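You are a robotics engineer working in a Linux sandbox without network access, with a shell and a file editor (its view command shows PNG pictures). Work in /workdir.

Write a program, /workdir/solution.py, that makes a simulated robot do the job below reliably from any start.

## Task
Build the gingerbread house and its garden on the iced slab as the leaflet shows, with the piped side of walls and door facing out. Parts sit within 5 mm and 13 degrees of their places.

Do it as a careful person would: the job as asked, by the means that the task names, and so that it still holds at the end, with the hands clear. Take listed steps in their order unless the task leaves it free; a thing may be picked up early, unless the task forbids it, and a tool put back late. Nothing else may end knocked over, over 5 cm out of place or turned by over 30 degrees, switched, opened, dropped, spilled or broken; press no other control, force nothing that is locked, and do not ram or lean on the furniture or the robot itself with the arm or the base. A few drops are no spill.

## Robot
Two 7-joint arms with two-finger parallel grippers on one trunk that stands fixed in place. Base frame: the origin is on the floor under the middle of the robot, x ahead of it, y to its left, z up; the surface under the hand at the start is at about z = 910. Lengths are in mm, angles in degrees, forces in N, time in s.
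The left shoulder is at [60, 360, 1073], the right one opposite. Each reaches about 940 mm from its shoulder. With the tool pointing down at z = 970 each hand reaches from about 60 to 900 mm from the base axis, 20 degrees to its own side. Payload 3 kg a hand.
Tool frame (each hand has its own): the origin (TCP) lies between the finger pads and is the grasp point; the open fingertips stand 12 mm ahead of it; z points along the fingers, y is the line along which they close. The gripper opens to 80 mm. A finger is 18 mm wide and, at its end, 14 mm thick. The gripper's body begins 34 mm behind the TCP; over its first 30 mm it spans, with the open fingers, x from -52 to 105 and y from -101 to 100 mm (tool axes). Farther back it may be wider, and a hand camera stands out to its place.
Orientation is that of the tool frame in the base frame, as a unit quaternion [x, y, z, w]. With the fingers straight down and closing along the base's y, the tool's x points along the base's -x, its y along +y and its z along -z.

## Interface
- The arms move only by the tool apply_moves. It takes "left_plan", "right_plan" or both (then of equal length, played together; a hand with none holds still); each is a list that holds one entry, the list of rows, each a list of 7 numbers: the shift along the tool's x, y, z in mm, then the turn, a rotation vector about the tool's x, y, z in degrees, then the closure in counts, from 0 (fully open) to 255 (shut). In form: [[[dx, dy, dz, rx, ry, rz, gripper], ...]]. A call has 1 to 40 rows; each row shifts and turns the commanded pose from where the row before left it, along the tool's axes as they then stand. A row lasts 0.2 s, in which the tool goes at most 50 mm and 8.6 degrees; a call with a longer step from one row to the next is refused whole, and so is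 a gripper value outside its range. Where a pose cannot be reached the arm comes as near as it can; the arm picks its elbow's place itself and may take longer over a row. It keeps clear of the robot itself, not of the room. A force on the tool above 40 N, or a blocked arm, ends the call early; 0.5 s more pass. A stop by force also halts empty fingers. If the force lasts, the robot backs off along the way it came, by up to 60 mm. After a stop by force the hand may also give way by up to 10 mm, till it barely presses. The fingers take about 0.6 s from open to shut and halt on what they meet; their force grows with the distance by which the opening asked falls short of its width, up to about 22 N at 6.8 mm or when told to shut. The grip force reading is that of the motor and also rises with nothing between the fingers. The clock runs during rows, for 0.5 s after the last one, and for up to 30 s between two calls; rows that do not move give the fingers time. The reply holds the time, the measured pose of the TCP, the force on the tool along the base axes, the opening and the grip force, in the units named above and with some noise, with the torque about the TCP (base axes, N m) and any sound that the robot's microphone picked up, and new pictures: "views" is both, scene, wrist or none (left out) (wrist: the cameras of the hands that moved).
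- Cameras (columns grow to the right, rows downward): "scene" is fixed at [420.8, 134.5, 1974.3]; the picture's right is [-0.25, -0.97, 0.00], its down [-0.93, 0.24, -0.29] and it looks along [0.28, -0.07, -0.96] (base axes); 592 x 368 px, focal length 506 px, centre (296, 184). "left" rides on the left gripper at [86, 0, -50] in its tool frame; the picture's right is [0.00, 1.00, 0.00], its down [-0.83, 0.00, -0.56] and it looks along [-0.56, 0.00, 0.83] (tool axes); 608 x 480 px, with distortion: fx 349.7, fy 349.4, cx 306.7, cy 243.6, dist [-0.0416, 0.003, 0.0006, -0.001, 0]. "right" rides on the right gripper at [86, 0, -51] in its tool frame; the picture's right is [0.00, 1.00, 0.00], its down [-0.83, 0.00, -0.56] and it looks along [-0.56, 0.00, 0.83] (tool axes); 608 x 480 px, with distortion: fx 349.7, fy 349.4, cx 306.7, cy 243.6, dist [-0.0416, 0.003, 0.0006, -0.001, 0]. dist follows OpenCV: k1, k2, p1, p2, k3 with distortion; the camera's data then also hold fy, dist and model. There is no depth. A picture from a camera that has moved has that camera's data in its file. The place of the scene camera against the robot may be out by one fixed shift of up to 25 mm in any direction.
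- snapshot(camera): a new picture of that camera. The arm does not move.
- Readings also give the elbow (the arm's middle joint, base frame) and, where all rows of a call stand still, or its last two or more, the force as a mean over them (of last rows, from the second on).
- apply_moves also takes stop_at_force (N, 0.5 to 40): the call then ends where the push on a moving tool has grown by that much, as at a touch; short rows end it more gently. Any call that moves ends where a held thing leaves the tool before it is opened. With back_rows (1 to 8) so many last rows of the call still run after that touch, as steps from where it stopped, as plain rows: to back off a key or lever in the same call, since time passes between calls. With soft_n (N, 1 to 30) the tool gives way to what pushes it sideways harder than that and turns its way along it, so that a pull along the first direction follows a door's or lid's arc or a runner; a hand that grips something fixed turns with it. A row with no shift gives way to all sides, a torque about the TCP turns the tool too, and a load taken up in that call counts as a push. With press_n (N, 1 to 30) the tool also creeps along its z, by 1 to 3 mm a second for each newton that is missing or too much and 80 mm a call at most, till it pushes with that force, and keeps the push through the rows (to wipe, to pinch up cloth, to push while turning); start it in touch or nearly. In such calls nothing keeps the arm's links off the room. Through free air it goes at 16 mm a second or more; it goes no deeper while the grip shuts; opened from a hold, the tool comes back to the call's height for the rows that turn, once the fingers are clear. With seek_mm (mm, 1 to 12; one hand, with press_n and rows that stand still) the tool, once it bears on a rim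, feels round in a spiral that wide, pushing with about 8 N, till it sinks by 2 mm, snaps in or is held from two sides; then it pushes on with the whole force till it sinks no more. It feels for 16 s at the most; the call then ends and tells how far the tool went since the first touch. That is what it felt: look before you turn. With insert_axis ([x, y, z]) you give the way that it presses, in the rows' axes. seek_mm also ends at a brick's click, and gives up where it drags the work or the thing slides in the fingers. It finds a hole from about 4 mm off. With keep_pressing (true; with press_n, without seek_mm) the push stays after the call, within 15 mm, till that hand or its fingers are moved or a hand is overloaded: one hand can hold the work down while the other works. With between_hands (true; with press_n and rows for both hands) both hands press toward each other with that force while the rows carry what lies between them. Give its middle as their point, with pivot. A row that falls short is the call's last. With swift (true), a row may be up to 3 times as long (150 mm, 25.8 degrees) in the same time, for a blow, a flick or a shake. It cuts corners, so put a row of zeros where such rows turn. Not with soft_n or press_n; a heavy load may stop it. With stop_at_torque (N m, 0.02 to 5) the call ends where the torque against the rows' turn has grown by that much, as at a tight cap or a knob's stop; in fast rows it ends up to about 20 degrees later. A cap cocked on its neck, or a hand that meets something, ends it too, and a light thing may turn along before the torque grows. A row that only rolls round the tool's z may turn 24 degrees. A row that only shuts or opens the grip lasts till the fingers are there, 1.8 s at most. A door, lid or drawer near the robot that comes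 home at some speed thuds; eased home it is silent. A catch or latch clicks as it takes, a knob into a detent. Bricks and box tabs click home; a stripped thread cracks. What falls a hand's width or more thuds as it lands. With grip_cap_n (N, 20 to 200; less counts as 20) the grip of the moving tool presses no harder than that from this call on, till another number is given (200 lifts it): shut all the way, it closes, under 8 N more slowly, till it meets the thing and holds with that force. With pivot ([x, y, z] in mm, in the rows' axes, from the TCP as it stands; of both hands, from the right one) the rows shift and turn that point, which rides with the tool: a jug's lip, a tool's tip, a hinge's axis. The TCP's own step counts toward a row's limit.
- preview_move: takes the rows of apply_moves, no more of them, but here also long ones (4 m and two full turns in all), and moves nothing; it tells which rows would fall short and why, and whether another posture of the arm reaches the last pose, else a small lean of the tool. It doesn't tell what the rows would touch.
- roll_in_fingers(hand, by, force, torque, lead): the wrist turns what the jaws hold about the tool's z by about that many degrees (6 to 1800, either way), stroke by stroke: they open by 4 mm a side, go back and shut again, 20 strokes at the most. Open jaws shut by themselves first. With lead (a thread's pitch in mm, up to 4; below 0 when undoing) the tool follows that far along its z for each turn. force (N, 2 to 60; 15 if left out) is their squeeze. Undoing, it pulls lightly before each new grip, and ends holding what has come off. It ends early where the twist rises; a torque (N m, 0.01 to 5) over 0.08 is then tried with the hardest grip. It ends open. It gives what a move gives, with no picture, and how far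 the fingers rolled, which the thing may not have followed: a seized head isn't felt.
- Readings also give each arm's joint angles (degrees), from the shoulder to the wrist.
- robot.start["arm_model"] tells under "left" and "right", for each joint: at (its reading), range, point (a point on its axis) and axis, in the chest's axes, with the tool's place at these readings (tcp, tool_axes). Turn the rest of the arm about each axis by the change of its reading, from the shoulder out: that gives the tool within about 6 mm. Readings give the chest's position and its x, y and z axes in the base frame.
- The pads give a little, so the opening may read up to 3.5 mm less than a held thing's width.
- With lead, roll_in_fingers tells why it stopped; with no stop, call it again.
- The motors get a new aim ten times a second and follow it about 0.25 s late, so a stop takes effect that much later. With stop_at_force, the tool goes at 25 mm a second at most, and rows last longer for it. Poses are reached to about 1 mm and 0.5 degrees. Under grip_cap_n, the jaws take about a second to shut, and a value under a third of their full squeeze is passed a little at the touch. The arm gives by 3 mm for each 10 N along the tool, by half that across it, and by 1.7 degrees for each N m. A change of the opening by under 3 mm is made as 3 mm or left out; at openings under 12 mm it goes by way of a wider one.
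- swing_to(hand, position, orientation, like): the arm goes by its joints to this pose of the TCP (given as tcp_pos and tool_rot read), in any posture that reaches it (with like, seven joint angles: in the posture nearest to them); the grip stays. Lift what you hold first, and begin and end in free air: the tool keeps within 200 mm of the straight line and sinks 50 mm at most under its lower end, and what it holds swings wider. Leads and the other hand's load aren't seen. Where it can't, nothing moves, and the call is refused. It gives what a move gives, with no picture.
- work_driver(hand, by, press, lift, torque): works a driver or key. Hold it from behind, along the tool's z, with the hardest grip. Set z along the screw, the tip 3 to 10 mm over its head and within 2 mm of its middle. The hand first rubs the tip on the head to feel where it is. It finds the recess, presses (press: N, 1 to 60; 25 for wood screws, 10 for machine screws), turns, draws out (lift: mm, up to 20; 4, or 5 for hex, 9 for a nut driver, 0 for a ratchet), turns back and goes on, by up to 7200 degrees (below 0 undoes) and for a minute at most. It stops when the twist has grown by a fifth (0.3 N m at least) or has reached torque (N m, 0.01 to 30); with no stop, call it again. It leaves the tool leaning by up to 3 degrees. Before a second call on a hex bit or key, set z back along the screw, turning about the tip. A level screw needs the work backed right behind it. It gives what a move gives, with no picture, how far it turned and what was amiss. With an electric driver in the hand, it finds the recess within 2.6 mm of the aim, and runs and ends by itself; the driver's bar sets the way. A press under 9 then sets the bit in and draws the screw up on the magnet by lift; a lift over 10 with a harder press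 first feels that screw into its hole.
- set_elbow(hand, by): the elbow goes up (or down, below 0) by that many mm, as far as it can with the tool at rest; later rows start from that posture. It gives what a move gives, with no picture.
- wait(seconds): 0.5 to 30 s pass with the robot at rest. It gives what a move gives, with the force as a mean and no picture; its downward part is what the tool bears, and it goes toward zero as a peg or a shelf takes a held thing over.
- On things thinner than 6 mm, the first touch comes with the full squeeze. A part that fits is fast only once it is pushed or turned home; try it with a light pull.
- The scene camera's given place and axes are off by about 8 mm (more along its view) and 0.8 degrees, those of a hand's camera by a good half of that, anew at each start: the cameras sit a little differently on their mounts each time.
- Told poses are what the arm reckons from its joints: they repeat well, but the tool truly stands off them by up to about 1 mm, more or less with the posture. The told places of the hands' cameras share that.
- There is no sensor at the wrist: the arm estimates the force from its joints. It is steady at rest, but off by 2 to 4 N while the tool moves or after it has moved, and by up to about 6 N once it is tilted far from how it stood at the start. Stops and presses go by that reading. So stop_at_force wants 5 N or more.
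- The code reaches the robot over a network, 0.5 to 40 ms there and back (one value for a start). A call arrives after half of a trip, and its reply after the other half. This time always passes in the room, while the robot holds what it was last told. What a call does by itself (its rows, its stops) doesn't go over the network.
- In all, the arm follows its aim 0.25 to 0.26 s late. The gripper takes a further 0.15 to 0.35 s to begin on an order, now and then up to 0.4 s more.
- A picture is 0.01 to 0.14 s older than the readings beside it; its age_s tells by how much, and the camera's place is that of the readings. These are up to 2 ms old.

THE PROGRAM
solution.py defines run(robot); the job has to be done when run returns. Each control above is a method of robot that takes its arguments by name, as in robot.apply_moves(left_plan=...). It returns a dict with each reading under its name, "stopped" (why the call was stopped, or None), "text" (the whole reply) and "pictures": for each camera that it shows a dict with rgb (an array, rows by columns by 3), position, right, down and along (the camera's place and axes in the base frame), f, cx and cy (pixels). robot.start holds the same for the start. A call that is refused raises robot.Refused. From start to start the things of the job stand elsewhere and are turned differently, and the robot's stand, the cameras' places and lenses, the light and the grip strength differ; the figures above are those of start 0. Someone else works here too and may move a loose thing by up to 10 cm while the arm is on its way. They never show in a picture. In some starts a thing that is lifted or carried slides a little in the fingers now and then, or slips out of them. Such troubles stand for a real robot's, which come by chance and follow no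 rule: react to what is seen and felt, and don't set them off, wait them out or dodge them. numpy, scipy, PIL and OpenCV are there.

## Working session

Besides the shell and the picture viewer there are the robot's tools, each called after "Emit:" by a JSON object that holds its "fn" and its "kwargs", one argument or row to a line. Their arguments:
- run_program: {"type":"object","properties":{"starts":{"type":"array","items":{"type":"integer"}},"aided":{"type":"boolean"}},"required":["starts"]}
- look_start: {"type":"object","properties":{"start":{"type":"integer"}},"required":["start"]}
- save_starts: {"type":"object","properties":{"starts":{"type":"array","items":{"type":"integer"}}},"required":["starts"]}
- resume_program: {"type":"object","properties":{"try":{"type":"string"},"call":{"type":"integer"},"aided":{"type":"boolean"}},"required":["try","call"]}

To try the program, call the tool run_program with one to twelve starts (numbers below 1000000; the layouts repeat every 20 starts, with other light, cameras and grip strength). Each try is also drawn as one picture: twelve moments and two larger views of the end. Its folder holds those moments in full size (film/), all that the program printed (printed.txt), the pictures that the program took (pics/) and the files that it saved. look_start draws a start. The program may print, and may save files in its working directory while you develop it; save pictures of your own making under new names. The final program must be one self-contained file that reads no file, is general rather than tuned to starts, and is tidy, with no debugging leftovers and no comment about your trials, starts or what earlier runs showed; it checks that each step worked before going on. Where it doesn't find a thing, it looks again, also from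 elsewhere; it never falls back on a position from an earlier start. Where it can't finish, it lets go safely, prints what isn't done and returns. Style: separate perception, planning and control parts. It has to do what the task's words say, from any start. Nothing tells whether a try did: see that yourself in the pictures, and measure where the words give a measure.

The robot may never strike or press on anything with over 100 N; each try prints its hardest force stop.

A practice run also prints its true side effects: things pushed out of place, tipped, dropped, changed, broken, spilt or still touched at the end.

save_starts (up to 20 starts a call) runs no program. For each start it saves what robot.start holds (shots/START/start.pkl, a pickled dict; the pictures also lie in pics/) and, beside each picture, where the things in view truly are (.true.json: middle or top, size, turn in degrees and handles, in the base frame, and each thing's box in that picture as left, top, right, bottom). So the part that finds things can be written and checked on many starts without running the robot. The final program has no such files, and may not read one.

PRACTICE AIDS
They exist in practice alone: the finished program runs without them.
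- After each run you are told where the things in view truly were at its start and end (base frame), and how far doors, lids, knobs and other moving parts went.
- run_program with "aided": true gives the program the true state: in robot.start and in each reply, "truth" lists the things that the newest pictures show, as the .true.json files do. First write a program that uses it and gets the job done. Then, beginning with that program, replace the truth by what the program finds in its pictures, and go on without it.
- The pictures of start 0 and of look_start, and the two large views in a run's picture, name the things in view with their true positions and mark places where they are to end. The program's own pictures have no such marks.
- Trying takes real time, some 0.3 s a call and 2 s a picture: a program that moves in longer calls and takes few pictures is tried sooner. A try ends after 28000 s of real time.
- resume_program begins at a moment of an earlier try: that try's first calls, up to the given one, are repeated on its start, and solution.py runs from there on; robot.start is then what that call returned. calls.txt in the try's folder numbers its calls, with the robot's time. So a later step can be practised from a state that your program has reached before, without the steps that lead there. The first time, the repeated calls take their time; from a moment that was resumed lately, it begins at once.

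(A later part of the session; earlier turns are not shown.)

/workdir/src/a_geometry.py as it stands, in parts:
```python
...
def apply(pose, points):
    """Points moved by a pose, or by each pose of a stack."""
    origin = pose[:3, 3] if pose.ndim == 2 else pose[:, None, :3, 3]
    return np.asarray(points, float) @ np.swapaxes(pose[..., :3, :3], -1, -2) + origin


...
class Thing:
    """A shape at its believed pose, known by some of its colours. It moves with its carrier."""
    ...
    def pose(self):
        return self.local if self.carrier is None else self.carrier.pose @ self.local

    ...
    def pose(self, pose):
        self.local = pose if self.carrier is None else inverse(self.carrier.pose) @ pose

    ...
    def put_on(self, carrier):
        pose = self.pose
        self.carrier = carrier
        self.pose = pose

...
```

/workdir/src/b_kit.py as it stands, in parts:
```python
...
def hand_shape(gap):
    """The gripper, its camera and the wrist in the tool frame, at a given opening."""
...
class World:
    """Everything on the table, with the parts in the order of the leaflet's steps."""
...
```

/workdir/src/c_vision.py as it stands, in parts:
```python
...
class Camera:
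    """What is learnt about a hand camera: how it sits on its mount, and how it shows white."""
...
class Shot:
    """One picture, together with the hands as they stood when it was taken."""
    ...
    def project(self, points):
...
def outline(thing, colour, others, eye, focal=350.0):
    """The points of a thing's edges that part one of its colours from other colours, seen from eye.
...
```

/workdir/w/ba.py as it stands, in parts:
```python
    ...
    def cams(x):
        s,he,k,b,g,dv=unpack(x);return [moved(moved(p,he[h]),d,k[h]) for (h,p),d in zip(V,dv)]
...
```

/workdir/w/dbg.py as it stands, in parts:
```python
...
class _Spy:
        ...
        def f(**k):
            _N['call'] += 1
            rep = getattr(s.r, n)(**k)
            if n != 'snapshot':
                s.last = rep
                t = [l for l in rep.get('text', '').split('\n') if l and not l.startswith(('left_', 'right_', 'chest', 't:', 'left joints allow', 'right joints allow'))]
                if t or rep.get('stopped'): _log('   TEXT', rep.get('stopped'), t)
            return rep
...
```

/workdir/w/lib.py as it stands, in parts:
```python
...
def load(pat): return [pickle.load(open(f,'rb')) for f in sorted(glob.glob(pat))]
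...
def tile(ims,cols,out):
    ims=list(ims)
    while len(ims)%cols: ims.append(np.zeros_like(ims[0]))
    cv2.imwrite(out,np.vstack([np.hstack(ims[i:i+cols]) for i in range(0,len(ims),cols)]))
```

```bash
cd /workdir && cat src/d_planning.py
```

```text
# --------------------------------------------------------------------------------------------
# Planning: reach, clearance, routes, viewpoints and grasps
# --------------------------------------------------------------------------------------------

DOWN = turn(y=180)
FULL_REACH = 712.0
UPPER_ARM, FOREARM, WRIST_OFFSET, WRIST_TO_TCP = 326.6, 392.8, 88.0, 207.0
HAND_BALLS = np.array([(0, y, -70, 45) for y in (-68, -23, 23, 68)]
                      + [(88, 0, -70, 32), (0, 0, -15, 45), (0, 0, -140, 55), (0, 0, -215, 62)], float)
UNDERSIDE = unit(box((-1, 0, 1), (-1, 0, 1), (-1,)))


class Posture:
    """How an arm stands, elbow up, for each of a stack of tool poses."""

    def __init__(self, shoulder, poses):
        self.poses = poses = np.reshape(poses, (-1, 4, 4))
        axis = poses[:, :3, 2]
        forearm = unit(poses[:, :3, 3] - WRIST_TO_TCP * axis - shoulder)
        for _ in range(4):
            outwards = unit(forearm - axis * dot(forearm, axis))
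            wrist = poses[:, :3, 3] - WRIST_TO_TCP * axis - WRIST_OFFSET * outwards
            along, span = unit(wrist - shoulder), np.linalg.norm(wrist - shoulder, axis=1, keepdims=True)
            above, length = unit(UP - along * along[:, 2:]), np.clip(span, 200, UPPER_ARM + FOREARM - 1)
            ahead = (UPPER_ARM ** 2 - FOREARM ** 2 + length ** 2) / (2 * length)
            rise = np.sqrt(UPPER_ARM ** 2 - ahead ** 2)
            slope = np.arctan2(rise, length - ahead) + np.radians(12.1)
            forearm = along * np.cos(slope) - above * np.sin(slope)
        elbow = shoulder + ahead * along + rise * above
        self.reach, self.bend = span[:, 0], angle_between(forearm, axis)
        self.swivel = angle_between(np.cross(forearm, axis), np.cross(above, along))
        roll = np.degrees(np.arctan2(dot(outwards, poses[:, :3, 1]), -dot(outwards, poses[:, :3, 0])))[:, 0]
        self.roll = (225 - np.sign(shoulder[1]) * roll) % 360 - 225
        self.links = np.stack([elbow + (wrist - elbow) * share for share in np.linspace(0, 1, 6)], 1)

    @property
    def strain(self):
        """Zero for an easy pose, growing towards the joints' ends, and infinite beyond them."""
        shares = np.array([(self.reach - 680) / (FULL_REACH - 680), (400 - self.reach) / 100, (45 - self.bend) / 27,
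                           (self.bend - 140) / 25, (self.swivel - 60) / 50, (np.abs(self.roll + 45) - 120) / 35])
        return np.where(shares.max(0) > 1, np.inf, 2 * (np.maximum(shares, 0) ** 2).sum(0))

    @property
    def underside(self):
        return np.concatenate([self.links[:, k, None] + 70 * UNDERSIDE for k in (3, 4, 5)], 1)

    def balls(self):
        """Centres and radii of balls that cover the arm."""
        centres = np.concatenate([self.links, apply(self.poses, HAND_BALLS[:, :3])], 1)
        return centres, np.r_[np.full(self.links.shape[1], 75), HAND_BALLS[:, 3]]

    def room_from(self, other):
        """For each pose, the distance to the nearest part of another arm's postures."""
        (mine, radii), (theirs, _) = self.balls(), other.balls()
        distances = np.linalg.norm(mine[:, None, :, None] - theirs[None, :, None], axis=-1)
        return (distances - radii[:, None] - radii).min((1, 2, 3))


class HeightMap:
    """The heights that a travelling hand has to stay above: the things' tops with a margin."""

    CELL, CORNER, SIZE = 4.0, np.array([0.0, -900.0]), (350, 450)

    def __init__(self, things, margin, lowest):
        tops = np.full(self.SIZE, -np.inf, np.float32)
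        for thing in things:
            points = apply(thing.pose, thing.shape.cloud)
            np.maximum.at(tops, self.cells(points), points[:, 2])
        width = 2 * round(margin / self.CELL) + 1
        grown = cv2.dilate(tops, cv2.getStructuringElement(cv2.MORPH_ELLIPSE, (width, width)))
        self.heights = np.maximum(grown + margin, lowest)

    def cells(self, points):
        cells = np.clip(((points[..., :2] - self.CORNER) / self.CELL).astype(int), 0, np.subtract(self.SIZE, 1))
        return cells[..., 0], cells[..., 1]

    def lift(self, posture, points):
        """How far each pose has to rise for the arm, and points that ride on the tool, to be clear."""
        points = np.concatenate([apply(posture.poses, points), posture.underside], 1)
        return np.maximum((self.heights[self.cells(points)] - points[..., 2]).max(1), 0)


def hand_points(gap):
    cloud = hand_shape(10 * int(np.ceil(gap / 10))).cloud
    return cloud[cloud[:, 2] > -112]


def stride(a, b):
    """The length of a move, with a degree counted as five millimetres."""
    step = untwist(inverse(a) @ b)
    return max(np.linalg.norm(step[:3]), 5 * np.linalg.norm(step[3:]))


def blend(a, b, share):
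    return a @ twist(share * untwist(inverse(a) @ b))


def glide(shoulder, start, end):
    """Close poses from start to end in a straight line, rolling the way that the wrist can follow."""
    tilt = aligning(start[:3, 2], end[:3, 2])
    roll = untwist(inverse(tilt @ start) @ end)[5]
    paths = []
    for way in (roll, roll - np.copysign(360, roll)):
        shares = np.linspace(0, 1, int(max(stride(start, end), 5 * abs(way)) / 12) + 2)
        paths.append(np.array([placed_at(start[:3, 3] + share * (end - start)[:3, 3],
                                         twist(share * untwist(tilt)) @ start @ turn(z=share * way)) for share in shares]))
    return min(paths, key=lambda path: np.abs(np.diff(Posture(shoulder, path).roll)).max() > 180)


def eased(shoulder, path):
    """The path with the tool leaning outwards wherever the arm would not reach otherwise."""
    path = path.copy()
    for _ in range(40):
        for k in np.nonzero(Posture(shoulder, path).reach > FULL_REACH + 1)[0]:
            axis = unit(np.cross(path[k, :3, 3] - shoulder, UP))
            path[k] = about(path[k, :3, 3], turn(*axis)) @ path[k]
    return path


def route(shoulder, start, end, points, heights):
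    """A path that rises as far as needed, crosses over all that is in the way, and comes down."""
    path = glide(shoulder, start, end)
    for _ in range(3):
        levels = path[:, 2, 3] + heights.lift(Posture(shoulder, eased(shoulder, path)), points)
        path[:, 2, 3] = np.minimum(np.maximum.accumulate(levels), np.maximum.accumulate(levels[::-1])[::-1])
        steps = np.arange(len(path))
        path[:, 2, 3] = (path[:, 2, 3] - 12 * np.abs(steps[:, None] - steps)).max(1)
    rise, descent = glide(shoulder, start, path[0]), glide(shoulder, path[-1], end)
    return np.concatenate([[start], eased(shoulder, np.concatenate([rise[1:-1], path, descent[1:-1]])), [end]])


class Viewpoints:
    """The poses from which an arm's camera can look at a point, clear of the scene and the other arm."""

    def __init__(self, shoulder, point, distances, heights, other=None):
        grid = np.array(list(itertools.product(range(-180, 180, 15), range(25, 100, 10), distances, (0, -14, 14))))
        azimuth, depression = np.radians(grid[:, :2].T)
        sights = np.c_[np.cos(depression) * np.cos(azimuth), np.cos(depression) * np.sin(azimuth), -np.sin(depression)]
        eyes = point - grid[:, 2:3] * sights
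        poses = np.tile(np.eye(4), (len(grid), 1, 1))
        poses[:, :3, :3] = Rotation.from_euler("ZY", np.c_[grid[:, 0], 124 + grid[:, 1] + grid[:, 3]], True).as_matrix()
        poses[:, :3, 3] = eyes - poses[:, :3, :3] @ CAMERA_IN_TOOL[:3, 3]
        costs = Posture(shoulder, poses).strain + np.abs(grid[:, 3]) / 20
        keep = np.nonzero(np.isfinite(costs))[0]
        posture = Posture(shoulder, poses[keep])
        free = heights.lift(posture, hand_points(80)[::3]) <= 0
        keep = keep[free if other is None else free & (posture.room_from(other) > 35)]
        self.point, self.poses, self.eyes, self.costs = point, poses[keep], eyes[keep], costs[keep]

    def nearest(self, azimuth, depression):
        """The pose that looks most nearly in the given direction."""
        wish = apply(turn(z=azimuth) @ turn(y=depression), (1, 0, 0))
        askew = (np.degrees(np.arctan2(-self.poses[:, 0, 1], self.poses[:, 1, 1])) - azimuth + 180) % 360 - 180
        return self.poses[np.argmin(self.costs + angle_between(self.point - self.eyes, wish) / 6 + np.abs(askew) / 30)]

    def best_for(self, thing, others, eyes, start):
        """The pose whose picture, added to those from other eyes, tells most about a thing's pose."""
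        known = np.diag(np.array([5, 5, 5, 8, 8, 8]) ** -2.0) + sum(information(thing, others, eye) for eye in eyes)
        costs = self.costs + np.array([stride(start, pose) for pose in self.poses]) / 500
        lever = np.r_[1, 1, 1, np.full(3, np.radians(thing.shape.radius))] ** 2
        tried = []
        for k in np.argsort(costs):
            if len(tried) < 30 and all(np.linalg.norm(self.eyes[k] - self.eyes[j]) > 70 for _, j in tried):
                doubt = np.sqrt(np.diag(np.linalg.inv(known + information(thing, others, self.eyes[k]))) @ lever)
                tried.append((6 * np.log(doubt) + costs[k], k))
        return self.poses[min(tried)[1]]


def information(thing, others, eye):
    """The normal matrix that a picture from eye would add to the fit of a thing's pose."""
    total = np.zeros((6, 6))
    for colour in thing.colours:
        local, across = outline(thing, colour, others, eye)
        pull = across / dot(across, across)
        slopes = np.c_[pull, np.radians(np.cross(local - thing.shape.middle, pull))]
        total += slopes.T @ slopes
    return total


class Surroundings:
    """The things near a point, for exact checks of a hand's clearance."""

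    def __init__(self, things, point, backdrop):
        clouds = np.vstack([apply(thing.pose, thing.shape.cloud) for thing in things])
        self.points = clouds[np.linalg.norm(clouds - point, axis=1) < 260]
        self.trays = [thing for thing in things if not isinstance(thing, Part)]
        self.backdrop, self.heights = backdrop, HeightMap(things, 10, TABLE + 20)

    def room(self, pose, gap, points=None):
        """The hand's distance from the surroundings or from given points, counted up to 8 mm."""
        hand = hand_shape(gap)
        local = apply(inverse(pose), self.points if points is None else points)
        near = ((local[:, None] > hand.bounds[:, 0] - 8) & (local[:, None] < hand.bounds[:, 1] + 8)).all(2).any(1)
        corners = apply(pose, hand.corners)
        return min(hand.distance(local[near]).min(initial=8.0), corners[:, 2].min() - TABLE,
                   *[tray.shape.distance(apply(inverse(tray.pose), corners)).min() for tray in self.trays])

    def intrusion(self, pose):
        corners = apply(inverse(self.backdrop.pose) @ pose, hand_shape(40).corners)
        return max(0.0, -self.backdrop.shape.distance(corners).min())


@dataclass
class Hold:
    """A part's pose, the tool's pose on it and the opening with which the fingers come or go."""
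    cost: float
    part: np.ndarray = None
    tool: np.ndarray = None
    gap: int = 80


@dataclass
class Transfer:
    arm: object
    grip: Grip
    pick: Hold
    put: Hold

    @property
    def cost(self):
        return self.grip.cost + self.pick.cost + self.put.cost


def best_hold(shoulder, part, grip, poses, costs, around, limit):
    """Of the poses that a part may have, the one at which a grip is easiest and has most room."""
    best = Hold(limit)
    for k in np.argsort(costs):
        if not costs[k] < best.cost:
            break
        tool = poses[k] @ grip.pose
        if around.heights.lift(Posture(shoulder, tool), np.zeros((0, 3)))[0] > 0:
            continue
        cost, own_points = costs[k] + around.intrusion(tool) / 10, apply(poses[k], part.shape.cloud)
        ways = [move for step in (15, 35, 60) for move in (tool @ shift(z=-step), shift(z=step) @ tool)]
        for play in (9, 6, 3.5):
            gap = min(80, round(grip.width + 2 * play))
            allowed = 6 / (best.cost - cost - (9 - play) / 6 + 1) if np.isfinite(best.cost) else 0
            room = min(around.room(tool, gap), 2 * around.room(tool, gap, own_points))
            for way in ways:
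                room = min(room, around.room(way, gap)) if room > max(allowed, 1) else room
            total = cost + (9 - play) / 6 + max(6 / max(room, 0.1) - 1, 0)
            if room > 1 and total < best.cost:
                best = Hold(total, poses[k], tool, gap)
    return best


def hold_costs(shoulder, poses, grip):
    tools = poses @ grip.pose
    return np.maximum(Posture(shoulder, tools).strain, Posture(shoulder, shift(z=20) @ tools).strain)


def plan_transfer(arms, part, goals, goal_costs, world, limit=30.0):
    """The arm and grip that take a part most easily from where it is to one of the goal poses."""
    things, starts = world.scene(part), level(part) @ part.kind.symmetries
    here = Surroundings(things, part.middle, world.backdrop)
    there = Surroundings(things, goals[:, :3, 3].mean(0), world.backdrop)
    options = []
    for arm, grip in itertools.product(arms, part.kind.grips):
        picks, puts = hold_costs(arm.shoulder, starts, grip), hold_costs(arm.shoulder, goals, grip) + goal_costs
        options.append((grip.cost + picks.min() + puts.min(), arm, grip, picks, puts))
    best = None
    for bound, arm, grip, picks, puts in sorted(options, key=lambda option: option[0]):
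        if bound >= limit:
            break
        put = best_hold(arm.shoulder, part, grip, goals, puts, there, limit - grip.cost - picks.min())
        if put.tool is not None:
            pick = best_hold(arm.shoulder, part, grip, starts, picks, here, limit - grip.cost - put.cost)
            if pick.tool is not None:
                best = Transfer(arm, grip, pick, put)
                limit = best.cost - 0.2
    return best


def level(part):
    """A part's pose; a round one is turned about its own axis so that its y axis lies level."""
    pose = part.pose
    if len(part.kind.symmetries) < 12:
        return pose
    return pose @ turn(z=heading(pose[2, :2]))


def footprint_room(tray, others, move):
    """The least distance from other things that a tray keeps while it slides by a level move."""
    points = np.vstack([apply(thing.pose, thing.shape.cloud) for thing in others])
    points = apply(inverse(tray.pose), points[points[:, 2] < TABLE + 25])
    low, high = tray.shape.corners.min(0)[:2], tray.shape.corners.max(0)[:2]
    steps = np.linspace(0, 1, 12)[:, None, None] * (move @ tray.pose[:3, :3])[:2]
    return np.maximum(low - points[:, :2] + steps, points[:, :2] - steps - high).max(2).min()


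def plan_draw(tray, needs, others):
    """The shortest slide of a tray after which each (shoulder, point on it, distance) need is met."""
    moves = box(range(0, -241, -8), range(-48, 49, 8), (0,))
    excess = np.max([np.linalg.norm((apply(tray.pose, point) + moves - shoulder)[:, :2], axis=1) - distance
                     for shoulder, point, distance in needs], 0)
    costs = np.linalg.norm(moves * [1, 1.5, 1], axis=1) + 20 * np.maximum(excess, 0)
    wanted = min(footprint_room(tray, others, moves[0] * 0), 8)
    return moves[min(np.argsort(costs)[:100],
                     key=lambda k: costs[k] + 15 * max(wanted - footprint_room(tray, others, moves[k]), 0))]
```

```bash
cd /workdir && cat src/e_control.py src/f_finding.py w/dbg.py w/x1.py w/build.sh w/lib.py
```

```text
# --------------------------------------------------------------------------------------------
# Control: the arms
# --------------------------------------------------------------------------------------------


class Setback(Exception):
    """A step did not work; the message says what was seen or felt."""


def paced(path, speed):
    """The poses, one for each row, that follow a path at up to speed mm a row, gently at both ends."""
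    marks = np.r_[0, np.cumsum([stride(a, b) for a, b in itertools.pairwise(path)])]
    poses, done = [], 0.0
    while done < marks[-1] - 0.01:
        done = min(done + min(speed, 7 + 0.7 * done, 4 + 0.4 * (marks[-1] - done)), marks[-1])
        k = np.searchsorted(marks, done)
        poses.append(blend(path[k - 1], path[k], (done - marks[k - 1]) / (marks[k] - marks[k - 1])))
    return poses


class Arm:
    """One arm with its hand and camera. Its goal is the pose that it was last told to take."""

    def __init__(self, rig, side):
        self.rig, self.side, self.camera, self.closure = rig, side, Camera(), 0
        start = rig.robot.start
        self.shoulder = np.add(start["chest position"], start["arm_model"][side]["point"][0])
        self.rest = shift(470, self.shoulder[1], TABLE + 260) @ DOWN
        self.hand = Thing("hand", hand_shape(80))
        self.read(start)
        self.goal = self.pose

    @property
    def pose(self):
        return self.hand.pose

    @property
    def posture(self):
        return Posture(self.shoulder, self.pose)

    def read(self, reply):
        self.gap, self.force = reply[f"{self.side}_finger_gap"], np.array(reply[f"{self.side}_wrist_force"])
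        pose = shift(*reply[f"{self.side}_tcp_pos"])
        pose[:3, :3] = Rotation.from_quat(reply[f"{self.side}_tool_rot"]).as_matrix()
        self.hand.pose, self.hand.shape = pose, hand_shape(round(self.gap))

    def play(self, poses, **options):
        """Plays one row for each pose. Returns why the robot stopped, or None."""
        for first in range(0, len(poses), 40):
            chunk = poses[first:first + 40]
            rows = [[*map(float, untwist(inverse(a) @ b)), self.closure] for a, b in itertools.pairwise([self.goal, *chunk])]
            reply = self.rig.robot.apply_moves(**{f"{self.side}_plan": [rows]}, **options)
            for arm in self.rig.arms:
                arm.read(reply)
            self.goal = self.pose if reply["stopped"] else chunk[-1]
            if reply["stopped"]:
                return reply["stopped"]
        return None

    def follow(self, path, speed):
        """Follows a path through free air to its end."""
        stopped = self.play(paced([self.goal, *path], speed) + [path[-1]])
        if not stopped and stride(self.pose, self.goal) > 6:
            stopped = self.play([self.goal] * 4)
        if stopped or stride(self.pose, self.goal) > 8:
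            self.goal = self.pose
            raise Setback(f"the {self.side} arm did not arrive: {stopped or 'it fell short'}")

    def feel_way(self, pose, speed=3.0, force=8.0):
        """Goes slowly straight to a pose, unless it meets something. Returns how far it stays short."""
        self.play(paced([self.goal, pose], speed) + [pose], stop_at_force=force)
        return np.linalg.norm((pose - self.pose)[:3, 3])

    def settle(self, pose, point, tolerance=0.25):
        """Takes a pose so exactly that a point in the tool frame is within tolerance, sideways."""
        self.follow([pose], 6)
        for _ in range(4):
            error = apply(pose, point) - apply(self.pose, point)
            if np.linalg.norm(error[:2]) < tolerance:
                break
            self.follow([shift(*0.8 * error[:2]) @ self.goal], 6)

    def set_opening(self, gap):
        """Opens the fingers to a width, or with 0 shuts them on what lies between them."""
        self.closure = round(255 * (1 - gap / 80))
        self.play([self.goal] * 3)


class Rig:
    """Both arms, kept out of each other's way."""

    def __init__(self, robot, world):
        self.robot, self.world = robot, world
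        self.arms = self.left, self.right = Arm(self, "left"), Arm(self, "right")
        self.lowest = TABLE + 150

    def other(self, arm):
        return self.right if arm is self.left else self.left

    def heights(self, margin):
        world = self.world
        things = [thing for thing in [*world.scene(), world.backdrop]
                  if thing.known and thing.carrier not in (self.left.hand, self.right.hand)]
        return HeightMap(things, margin, self.lowest)

    def travel(self, arm, target):
        """Takes the hand, and what it holds, over everything to a pose."""
        if stride(arm.goal, target) < 1:
            return
        load = [apply(part.local, part.shape.cloud) for part in self.world.load(arm.hand)]
        gap = max(arm.gap, 80 * (1 - arm.closure / 255))
        points = np.vstack([hand_points(min(gap, 80)), *load])
        path = route(arm.shoulder, arm.goal, target, points, self.heights(14 if load else 22))
        other = self.other(arm)
        if Posture(arm.shoulder, path).room_from(other.posture).min() < 25 and not self.world.load(other.hand):
            if target is not arm.rest:
                self.withdraw(other)
        arm.follow(path, 24 if load else 40)

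    def withdraw(self, arm):
        self.travel(arm, arm.rest)

    def shot(self, arm, picture=None):
        """A new picture of an arm's camera, or a given one, with the hands as they stand."""
        picture = picture or self.robot.snapshot(camera=arm.side)["pictures"][arm.side]
        return Shot(picture, arm.camera, [Thing("hand", each.hand.shape, pose=each.pose) for each in self.arms])

    def viewpoints(self, arm, point, distances):
        """Where an arm can look at a point from; an idle other arm is taken to make way."""
        other = self.other(arm)
        busy = self.world.load(other.hand)
        posture = other.posture if busy else Posture(other.shoulder, other.rest)
        views = Viewpoints(arm.shoulder, point, distances, self.heights(22), posture)
        if not len(views.poses):
            raise Setback(f"the {arm.side} camera cannot get a view")
        return views

    def look_at(self, arm, point, distance, azimuth, depression):
        """A picture of a point from about the given side, counted from the way that the arm points."""
        views = self.viewpoints(arm, point, (distance, 1.25 * distance))
        if not self.world.load(arm.hand):
            arm.closure = 0
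        self.travel(arm, views.nearest(heading(point - arm.shoulder) + azimuth, depression))
        return self.shot(arm)

    def nearer_arm(self, point):
        return min(self.arms, key=lambda arm: np.linalg.norm(point - arm.shoulder))


# --------------------------------------------------------------------------------------------
# Perception with the arms: finding things and measuring where they are
# --------------------------------------------------------------------------------------------


def yaws(limit, step, around=0.0):
    return [turn(z=around + angle) for angle in np.arange(-limit, limit + 0.1, step)]


def resting_height(shape, orientation):
    """How high the middle of a shape lies above the surface that it rests on."""
    return -apply(orientation, shape.corners - shape.middle)[:, 2].min()


@functools.lru_cache(maxsize=None)
def lying_turns(kind):
    """For each way that a part can lie, the orientations at all headings that look different."""
    ways = []
    for rest in kind.rests:
        turns = []
        for yaw in np.arange(0, 360, 7.5 if kind.shape.radius > 50 else 15 if kind.shape.radius > 20 else 30):
            alike = (turn(z=yaw) @ rest @ kind.symmetries)[:, :3, :3]
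            if all(np.abs(alike - other[:3, :3]).max((1, 2)).min() > 0.05 for other in turns):
                turns.append(turn(z=yaw) @ rest)
        ways.append((rest, turns))
    return ways


class Finder:
    """Keeps the world's poses up to date from the hand cameras."""

    def __init__(self, rig):
        self.rig, self.world = rig, rig.world

    def survey(self):
        """Calibrates both cameras on the slab and finds the trays and all loose parts."""
        rig, world = self.rig, self.world
        first = [rig.shot(arm, rig.robot.start["pictures"][arm.side]) for arm in rig.arms]
        self.find_slab(first)
        world.backdrop.pose = world.slab.pose
        shots = first + self.calibrate(rig.left, first[0]) + self.calibrate(rig.right, first[1])
        for tray, arm, side in ((world.rack, rig.left, 330), (world.board, rig.right, -300)):
            self.find_tray(tray, arm, apply(world.slab.pose, (-60, side, -5)), shots)
        for part in world.parts:
            if not part.known:
                self.spot(part, shots)
        rig.lowest = TABLE + 50

    def find_slab(self, shots):
        """Finds the slab's pattern of slots in the given pictures, or else in new ones."""
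        slab, height = self.world.slab, TABLE + SLAB_HEIGHT / 2
        guess = slab.middle if slab.known else np.array([700.0, 0.0, height])
        others = [thing for thing in self.world.scene(slab) if thing.carrier is not slab]
        lookouts = itertools.product(((0, 0, 0), (0, 200, 0), (0, -200, 0), (-150, 0, 0)), self.idle_arms())
        for step, arm in [(None, None), *lookouts]:
            if arm:
                shots = [self.rig.look_at(arm, guess + step, 380, 0, 65)]
            centre = np.r_[guess[:2], height]
            slab.pose = sweep(SLAB, "dark", Clues(shots, others), centre, yaws(40, 2), 240, cell=2.5)[0][1]
            if fit([Unknown(slab, [20, 20, 1, 0, 0, 5], slab.pose)], shots, self.world.scene(), (10, 6, 4, 3)) > 0.4:
                return
        raise Setback("the slab is not to be seen")

    def idle_arms(self):
        return [arm for arm in self.rig.arms if not self.world.load(arm.hand)]

    def calibrate(self, arm, first):
        """Learns how a camera sits on its hand from views all round the slab, and its white from the icing."""
        slab = self.world.slab
        for _ in range(3):
            middle = apply(slab.pose, (-42, 0, 0))
            shots = [self.rig.look_at(arm, middle, 290, *side) for side in ((-70, 62), (0, 38), (0, 80), (70, 62))]
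            unknown = Unknown(slab, [10, 10, 1, 0, 0, 3], slab.pose)
            fit([unknown], [first, *shots], [slab], (12, 8, 4, 2.5, 2), calibrate=True)
            if all(match.matched >= 0.6 * match.expected for match in unknown.matches):
                break
            first, arm.camera.mount.value = shots[-1], np.zeros(6)
            self.find_slab([first])
        else:
            raise Setback(f"the {arm.side} camera's pictures of the slab do not agree")
        icing = apply(slab.pose, box(range(-160, 80, 10), range(-125, 130, 10), (0,)))
        white = np.median(np.vstack([sample(shot.rgb, pixels[None, shot.shows(pixels)])[0]
                                     for shot in shots for pixels in [shot.project(icing)]]), 0)
        arm.camera.gains = np.float32(white.mean() / white)
        return shots

    def find_tray(self, tray, arm, guess, shots):
        """Finds the rack or the board with the parts that it holds. New pictures are added to shots."""
        world = self.world
        parts = world.load(tray) if tray.known else [p for p in world.parts if p.tray is tray and p.home is not None]
        locals_ = [part.local if tray.known else part.home for part in parts]
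        pieces = [(colour, apply(local, corners)) for part, local in zip(parts, locals_) for colour, corners in part.shape.pieces]
        laden = Thing(tray.name, Shape(tray.shape.pieces + pieces), ("wood", "brown", "green"))
        others = [thing for thing in world.scene(tray) if thing.carrier is not tray]
        centre = np.r_[guess[:2], TABLE + resting_height(tray.shape, turn())]
        for azimuth in (0, -50, 50, 0):
            shots.append(self.rig.look_at(arm, centre, 330, azimuth, 70))
            laden.pose = sweep(tray.shape, "wood", Clues(shots[-1:], others), centre, yaws(36, 3), 180, cell=3, rim=15)[0][1]
            centre = apply(laden.pose, tray.shape.middle)
            shots.append(self.rig.look_at(arm, centre, 300, azimuth + 40 * np.sign(arm.shoulder[1]), 55))
            if fit([Unknown(laden, [10, 10, 0.5, 0, 0, 4])], shots[-2:], others, (14, 8, 4, 3)) > 0.4:
                tray.pose = laden.pose
                for part, local in zip(parts, locals_):
                    part.carrier, part.local = tray, local
                return
        raise Setback(f"the {tray.name} is not to be seen")

    def candidates(self, part, shots, centres, radius, cell=1.5):
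        """Scored poses of a part, lying in any way near the centres, best first."""
        clues, found = shots if isinstance(shots, Clues) else Clues(shots, self.world.scene(part)), []
        for centre, (rest, turns) in itertools.product(centres, lying_turns(part.kind)):
            middle = np.r_[centre[:2], TABLE + resting_height(part.shape, rest) + 10]
            found += sweep(part.shape, part.colours[0], clues, middle, turns, radius, (-10, -4, 2, 8), cell)[:2]
        return sorted(found, key=lambda result: -result[0])

    def spot(self, part, shots):
        """Takes the likeliest place on the table for that of a loose part, until it is looked at."""
        clues = Clues(shots, self.world.scene(part))
        patches = clues.patches(part.colours[0], min(part.shape.radius, 25), 12 if part.kind is WAFERS else 4)
        found = self.candidates(part, clues, patches, 15 + 0.6 * part.shape.radius)
        if found and found[0][0] > 0.5:
            part.pose = found[0][1]




# ---- debugging aids
import pickle as _pk, time as _time
np.set_printoptions(precision=2, suppress=True, linewidth=200)
_N = dict(call=0, shot=0)
def _log(*a): print(f"[{_N['call']} {_time.process_time():.0f}s]", *a)
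class _Spy:
    def __init__(s, r): s.r = r; s.start = r.start; s.Refused = r.Refused; s.last = r.start
    def __getattr__(s, n):
        def f(**k):
            _N['call'] += 1
            rep = getattr(s.r, n)(**k)
            if n != 'snapshot':
                s.last = rep
                t = [l for l in rep.get('text', '').split('\n') if l and not l.startswith(('left_', 'right_', 'chest', 't:', 'left joints allow', 'right joints allow'))]
                if t or rep.get('stopped'): _log('   TEXT', rep.get('stopped'), t)
            return rep
        return f
_rig_init = Rig.__init__
def _ri(s, robot, world): _rig_init(s, _Spy(robot), world)
Rig.__init__ = _ri
_shot = Rig.shot
def _sh(s, arm, picture=None):
    picture = picture or s.robot.snapshot(camera=arm.side)["pictures"][arm.side]
    shot = _shot(s, arm, picture); _N['shot'] += 1; shot.n = _N['shot']
    w = s.world
    _pk.dump(dict(jpg=cv2.imencode('.png', np.asarray(picture['rgb']))[1], picture={k: v for k, v in picture.items() if k != 'rgb'}, side=arm.side, call=_N['call'],
        hands=[(a.gap, a.pose) for a in s.arms], mounts=[(a.camera.mount.value, a.camera.gains) for a in s.arms],
        world={t.name: (t.pose, t.carrier.name if t.carrier else None) for t in w.scene() + [w.backdrop] if t.known}), open(f's{shot.n:03d}.pkl', 'wb'))
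    return shot
Rig.shot = _sh
_fit = fit
def fit(unknowns, shots, scene, *a, **k):
    r = _fit(unknowns, shots, scene, *a, **k)
    _log('  fit', [getattr(s, 'n', 0) for s in shots], *[f'{u.thing.name} {u.matched}/{u.expected} d{u.offset.value}' for u in unknowns])
    return r
def run(robot):
    w=World();rig=Rig(robot,w);f=Finder(rig)
    f.survey()
    for a in rig.arms: _log(a.side,a.camera.mount.value,a.camera.gains)
    for t in [w.slab,w.rack,w.board]+[p for p in w.parts if p.home is None]:
        _log(t.name,*((t.middle,t.pose[:3,2],heading(t.pose[:3,0])) if t.known else ('?',)))
    for p in w.parts:
        if p.home is None and p.known:
            for az,dep in ((-45,55),(0,75),(45,55)):
                try: s=rig.look_at(rig.right,p.middle,170,az,dep);_log(p.name,s.n)
                except Setback as e: _log(e)
#!/bin/bash
cd /workdir
cat src/[a-y]_*.py > solution.py
for x in "$@"; do cat w/$x.py >> solution.py; done
python -c "import ast;ast.parse(open('solution.py').read())" && wc -l solution.py
import glob,pickle,json,time,sys
src=''.join(open(f).read() for f in sorted(glob.glob('/workdir/src/[a-y]_*.py')))
import types
S=types.ModuleType('S');sys.modules['S']=S;exec(compile(src,'S','exec'),S.__dict__)
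globals().update({k:v for k,v in S.__dict__.items() if not k.startswith('__')})
np.set_printoptions(precision=2,suppress=True,linewidth=170)
def load(pat): return [pickle.load(open(f,'rb')) for f in sorted(glob.glob(pat))]
def mkshot(p,cam,gap=80):
    s=Shot(p,cam);s.hands=[Thing('hand',hand_shape(round(p.get('gap',gap))),pose=s.told@inverse(CAMERA_IN_TOOL))];return s
def draw(shot,unknowns,scale=2,crop=None,rot=True):
    im=cv2.resize(np.uint8(shot.rgb[:,:,::-1]),None,fx=scale,fy=scale,interpolation=cv2.INTER_CUBIC)
    for u in unknowns:
        for m in u.matches:
            if m.shot is not shot: continue
            for p,r in zip(shot.project(apply(u.thing.pose,m.local)),m.residuals()):
                cv2.circle(im,tuple(np.int32((p+.5)*scale-.5+.5)),1,(0,255,0) if abs(r)<.6 else (255,255,0) if abs(r)<1.2 else (255,0,255),-1)
    if crop is not None:
        c=np.int32(shot.project(crop[0])*scale);h=crop[1];im=cv2.copyMakeBorder(im,h,h,h,h,0);c=np.clip(c,0,[im.shape[1]-2*h,im.shape[0]-2*h]);im=im[c[1]:c[1]+2*h,c[0]:c[0]+2*h]
    return cv2.rotate(im,cv2.ROTATE_180) if rot else im
def tile(ims,cols,out):
    ims=list(ims)
    while len(ims)%cols: ims.append(np.zeros_like(ims[0]))
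    cv2.imwrite(out,np.vstack([np.hstack(ims[i:i+cols]) for i in range(0,len(ims),cols)]))
```

```bash
cd /workdir && ls; ls runs; ls runs/008_start42; cat w/fake.py w/t3.py w/t5.py; ls shots | head -50
```

```text
pics
runs
shots
solution.py
src
start0
w
002_start5
003_start0
005_start19
006_start19
007_start10
008_start42
008_start43
008_start47
008_start48
008_start49
008_start51
008_start53
008_start54
calls.txt
film
film.png
pics
printed.txt
s001.pkl
s002.pkl
s003.pkl
s004.pkl
s005.pkl
s006.pkl
s007.pkl
s008.pkl
s009.pkl
s010.pkl
s011.pkl
s012.pkl
s013.pkl
s014.pkl
s015.pkl
s016.pkl
s017.pkl
s018.pkl
s019.pkl
s020.pkl
s021.pkl
s022.pkl
s023.pkl
s024.pkl
s025.pkl
s026.pkl
solution.py
"kinematic stand-in that returns the start pictures; only to shake out errors"
import sys,pickle,numpy as np,os
sys.path.insert(0,'/workdir');os.makedirs('/tmp/fk',exist_ok=True);os.chdir('/tmp/fk')
import solution as S
from scipy.spatial.transform import Rotation as R
class F:
    class Refused(Exception): pass
    def __init__(s,i):
        s.start=pickle.load(open(f'/workdir/shots/{i}/start.pkl','rb'));s.st=dict(s.start);s.P={}
        for n in('left','right'):
            p=S.shift(*s.st[n+'_tcp_pos']);p[:3,:3]=R.from_quat(s.st[n+'_tool_rot']).as_matrix();s.P[n]=p
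    def apply_moves(s,**k):
        for n in('left','right'):
            for r in k.get(n+'_plan',[[]])[0]:
                assert np.linalg.norm(r[:3])<=50 and np.linalg.norm(r[3:6])<=8.6,r
                s.P[n]=s.P[n]@S.twist(np.array(r[:6]));s.st[n+'_finger_gap']=80*(1-r[6]/255)
            s.st[n+'_tcp_pos']=s.P[n][:3,3];s.st[n+'_tool_rot']=R.from_matrix(s.P[n][:3,:3]).as_quat()
            if n+'_plan' in k: print('   move',n,len(k[n+'_plan'][0]),s.P[n][:3,3].round(),s.P[n][:3,2])
        s.st['text']='';return s.st
    def snapshot(s,camera): return s.start
S.EdgeMatch.matched=property(lambda s:s.expected)
S.run(F(int(sys.argv[1])))
from lib import *
from cam import start,truth
SH={'plain gable wall':GABLE,'star gable wall':GABLE,'gingerbread side wall':SIDE_WALL,'gingerbread fence':FENCE,'chocolate door':DOOR,'green tree biscuit':GREEN_TREE,'white tree biscuit':WHITE_TREE,'gingerbread chimney':CHIMNEY,'gingerbread roof panel':ROOF,'peppermint stick':STICK,'iced cake slab':SLAB}
def true_things(i):
    out=[]
    for t in truth(i):
        if t['name'] not in SH: continue
        sh=SH[t['name']];p=shift(*t['centre'])@turn(z=t['yaw']+90)@shift(*-sh.middle)
        out.append(Thing(t['name'],sh,None,p))
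    g=[t for t in out if 'plain' in t.name];c=[t for t in out if 'chimney' in t.name]
    if g: out.append(Thing('rack',RACK,None,g[0].pose))
    if c: out.append(Thing('board',BOARD,None,c[0].pose))
    return out
def rays(shot,step=2):
    u,v=np.meshgrid(np.arange(0,608,step),np.arange(0,480,step))
    K=np.array([[shot.focal[0],0,shot.centre[0]],[0,shot.focal[1],shot.centre[1]],[0,0,1]])
    n=cv2.undistortPoints(np.float64(np.dstack([u,v]).reshape(-1,1,2)),K,shot.distortion).reshape(-1,2)
    return apply(shot.pose,np.c_[n,np.ones(len(n))]*100),u.shape
if __name__=='__main__':
  D={}
  for i in range(40):
    T=true_things(i);slab=[t for t in T if 'slab' in t.name][0];slab.colours=('dark',)
    for c in ('left','right'):
        s=mkshot(start(i)['pictures'][c],Camera())
        u=Unknown(slab,[.01]*6);sup=fit([u],[s],T,(10,6,3),calibrate=True)
        P,shp=rays(s);d,o,col=cast(T+s.hands,s.pose[:3,3],P)
        lab=np.array([(T+s.hands)[k].name.split()[-1 if k!=-1 else 0] if k>=0 else 'none' for k in o])
        lab=np.char.add(np.char.add(lab,':'),col).reshape(shp)
        rgb=cv2.GaussianBlur(s.rgb,(0,0),.6)[::2,::2]
        def px(l): return rgb[cv2.erode(np.uint8(lab==l),np.ones((3,3)))>0]
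        w=px('slab:white')
        if len(w)<100: continue
        w=np.median(w,0);g=w.mean()/w
        X=s.pose[:3,3]+(P-s.pose[:3,3])*((910-s.pose[2,3])/(P[:,2:]-s.pose[2,3]));X=X.reshape(*shp,3)
        lab[(lab=='none:')&(X[...,0]>400)&(X[...,0]<800)&(abs(X[...,1])<350)]='table:'
        print(i,c,w,round(sup,2))
        for l in np.unique(lab):
            p=px(l)*g
            if len(p): D.setdefault(l,[]).append(p[np.random.permutation(len(p))[:300]])
  pickle.dump(D,open('col.pkl','wb'))
  for l,v in D.items():
    v=np.vstack(v);L=np.log(v+12);q=[2,10,50,90,98]
    print(f'{l:16}{len(v):6}',np.percentile(L[:,0]-L[:,1],q),np.percentile(L[:,1]-L[:,2],q),np.percentile(v.mean(1),q).round())
from lib import *
from t3 import true_things
import cam
he=pickle.load(open('he19.pkl','rb'));G=pickle.load(open('gains.pkl','rb'))
cams=[Camera(),Camera()]
for c,h,n in zip(cams,he,('left','right')): c.mount.value=h;c.gains=G[19,n][0]
L=[mkshot(p,cams[0]) for p in load('../runs/005_start19/v*_lb.pkl')]
Rb=[mkshot(p,cams[1]) for p in load('../runs/005_start19/v*_rb.pkl')]
T=true_things(19)
for t in T:
    t.colours={'biscuit':(t.name.split()[0],'red'),'stick':('red',),'slab':('dark',),'panel':('brown','pink')}.get(t.name.split()[-1],('brown','piping'))
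def face(shot,t,w,h,s=7,x=-3.5):
    a=np.arange(w[0],w[1],1/s);b=np.arange(h[1],h[0],-1/s);A,B=np.meshgrid(a,b)
    uv=shot.project(apply(t.pose,np.dstack([A*0+x,-A,B]))).astype('f4')
    im=np.uint8(np.clip(cv2.remap(shot.rgb,uv[...,0],uv[...,1],cv2.INTER_CUBIC),0,255))[:,:,::-1].copy()
    for c,p in t.shape.pieces:
        q=cv2.convexHull(np.int32(np.c_[(-p[:,1]-w[0])*s,(h[1]-p[:,2])*s]));cv2.polylines(im,[q],True,(0,255,0),1)
    for v in range(int(w[0])//10*10,int(w[1]),10): cv2.putText(im,str(v),(int((v-w[0])*s)-6,im.shape[0]-12),0,.35,(255,0,0));cv2.line(im,(int((v-w[0])*s),im.shape[0]-8),(int((v-w[0])*s),im.shape[0]),(255,0,0))
    for v in range(0,int(h[1]),10): cv2.putText(im,str(v),(9,int((h[1]-v)*s)+3),0,.35,(255,0,0));cv2.line(im,(0,int((h[1]-v)*s)),(8,int((h[1]-v)*s)),(255,0,0))
    return im
if __name__=='__main__':
  for t in T:
    if t.name in('rack','board') or 'slab' in t.name or 'chim' in t.name: continue
    p0=t.pose;u=Unknown(t,[3,3,1,1,1,3],t.pose)
    sup=fit([u],L if p0[1,3]>0 else Rb,T)
    print(t.name,round(sup,2),untwist(inverse(p0)@t.pose),{c:(sum(m.expected for m in u.matches if m.colour==c),np.round(np.percentile(np.concatenate([m.residuals() for m in u.matches if m.colour==c]),[15,50,85]),2)) for c in t.colours})
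  pickle.dump([t.pose for t in T],open('p19.pkl','wb'))
else:
  for t,p in zip(T,pickle.load(open('p19.pkl','rb'))): t.pose=p
0
1
10
11
12
13
14
15
16
17
18
19
2
20
21
22
23
24
25
26
27
28
29
3
30
31
32
33
34
35
36
37
38
39
4
5
6
7
8
9
```

View /workdir/start0/pics/000_scene.png

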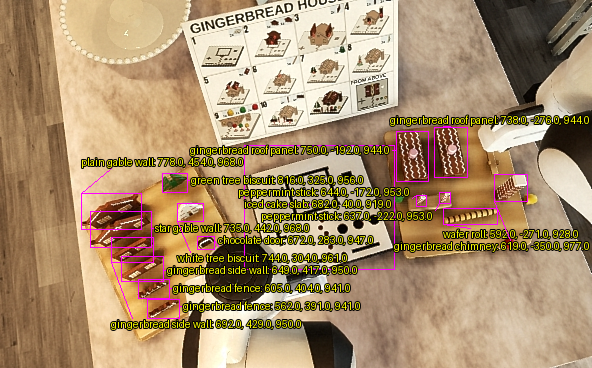

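```bash
cd /workdir; cat > w/ds.py <<'EOF'
"loads the shots that dbg.py saved in a run folder"
from lib import *
def world_of(d):
    w=World();names={t.name:t for t in [w.slab,w.rack,w.board,w.backdrop,*w.parts]}
    for n,(p,c) in d['world'].items(): names[n].local=p
    for n,(p,c) in d['world'].items():
        if c in names: names[n].put_on(names[c])
    return w
class Run:
    def __init__(s,path):
        s.d={int(f[-7:-4]):f for f in glob.glob(f'/workdir/runs/{path}/s[0-9]*.pkl')}
        s.cams={'left':Camera(),'right':Camera()}
        s.last=s.raw(max(s.d))
        for c,(m,g) in zip(s.cams.values(),s.last['mounts']): c.mount.value=m;c.gains=g
    def raw(s,n): return pickle.load(open(s.d[n],'rb'))
    def world(s,n=None): return world_of(s.last if n is None else s.raw(n))
    def shot(s,n):
        d=s.raw(n);p=dict(d['picture']);p['rgb']=cv2.imdecode(d['jpg'],1)
        sh=Shot(p,s.cams[d['side']],[Thing('hand',hand_shape(round(g)),pose=q) for g,q in d['hands']]);sh.n=n
        return sh
def crop(shot,point,h=60,scale=3,things=(),img=None):
    im=np.uint8(shot.rgb[:,:,::-1]) if img is None else np.uint8(np.dstack([img]*3)*255)
    im=cv2.resize(im,None,fx=scale,fy=scale,interpolation=cv2.INTER_CUBIC)
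    for t in things:
        for c in t.colours:
            l,_=outline(t,c,[],shot.pose[:3,3])
            for p in shot.project(apply(t.pose,l)): cv2.circle(im,tuple(np.int32((p+.5)*scale)),1,(255,0,255),-1)
    c=np.int32(shot.project(np.array(point,float))*scale);H=h*scale
    im=cv2.copyMakeBorder(im,H,H,H,H,0);c=np.clip(c,0,[im.shape[1]-2*H,im.shape[0]-2*H])
    return cv2.rotate(im[c[1]:c[1]+2*H,c[0]:c[0]+2*H],cv2.ROTATE_180)
EOF
cd w && cat > t9.py <<'EOF'
from ds import *
ims=[]
for st in (42,43,47,48,49,51,53,54):
    r=Run(f'008_start{st}');w=r.world();n=18
    for p in w.parts[11:14]:
        for k in range(3):
            if n in r.d: ims.append(crop(r.shot(n),p.middle,45,2))
            else: ims.append(np.zeros_like(ims[0]))
            n+=1
tile(ims,9,'/workdir/pics/gum.png')
EOF
python t9.py
```

```text
(no output)
```

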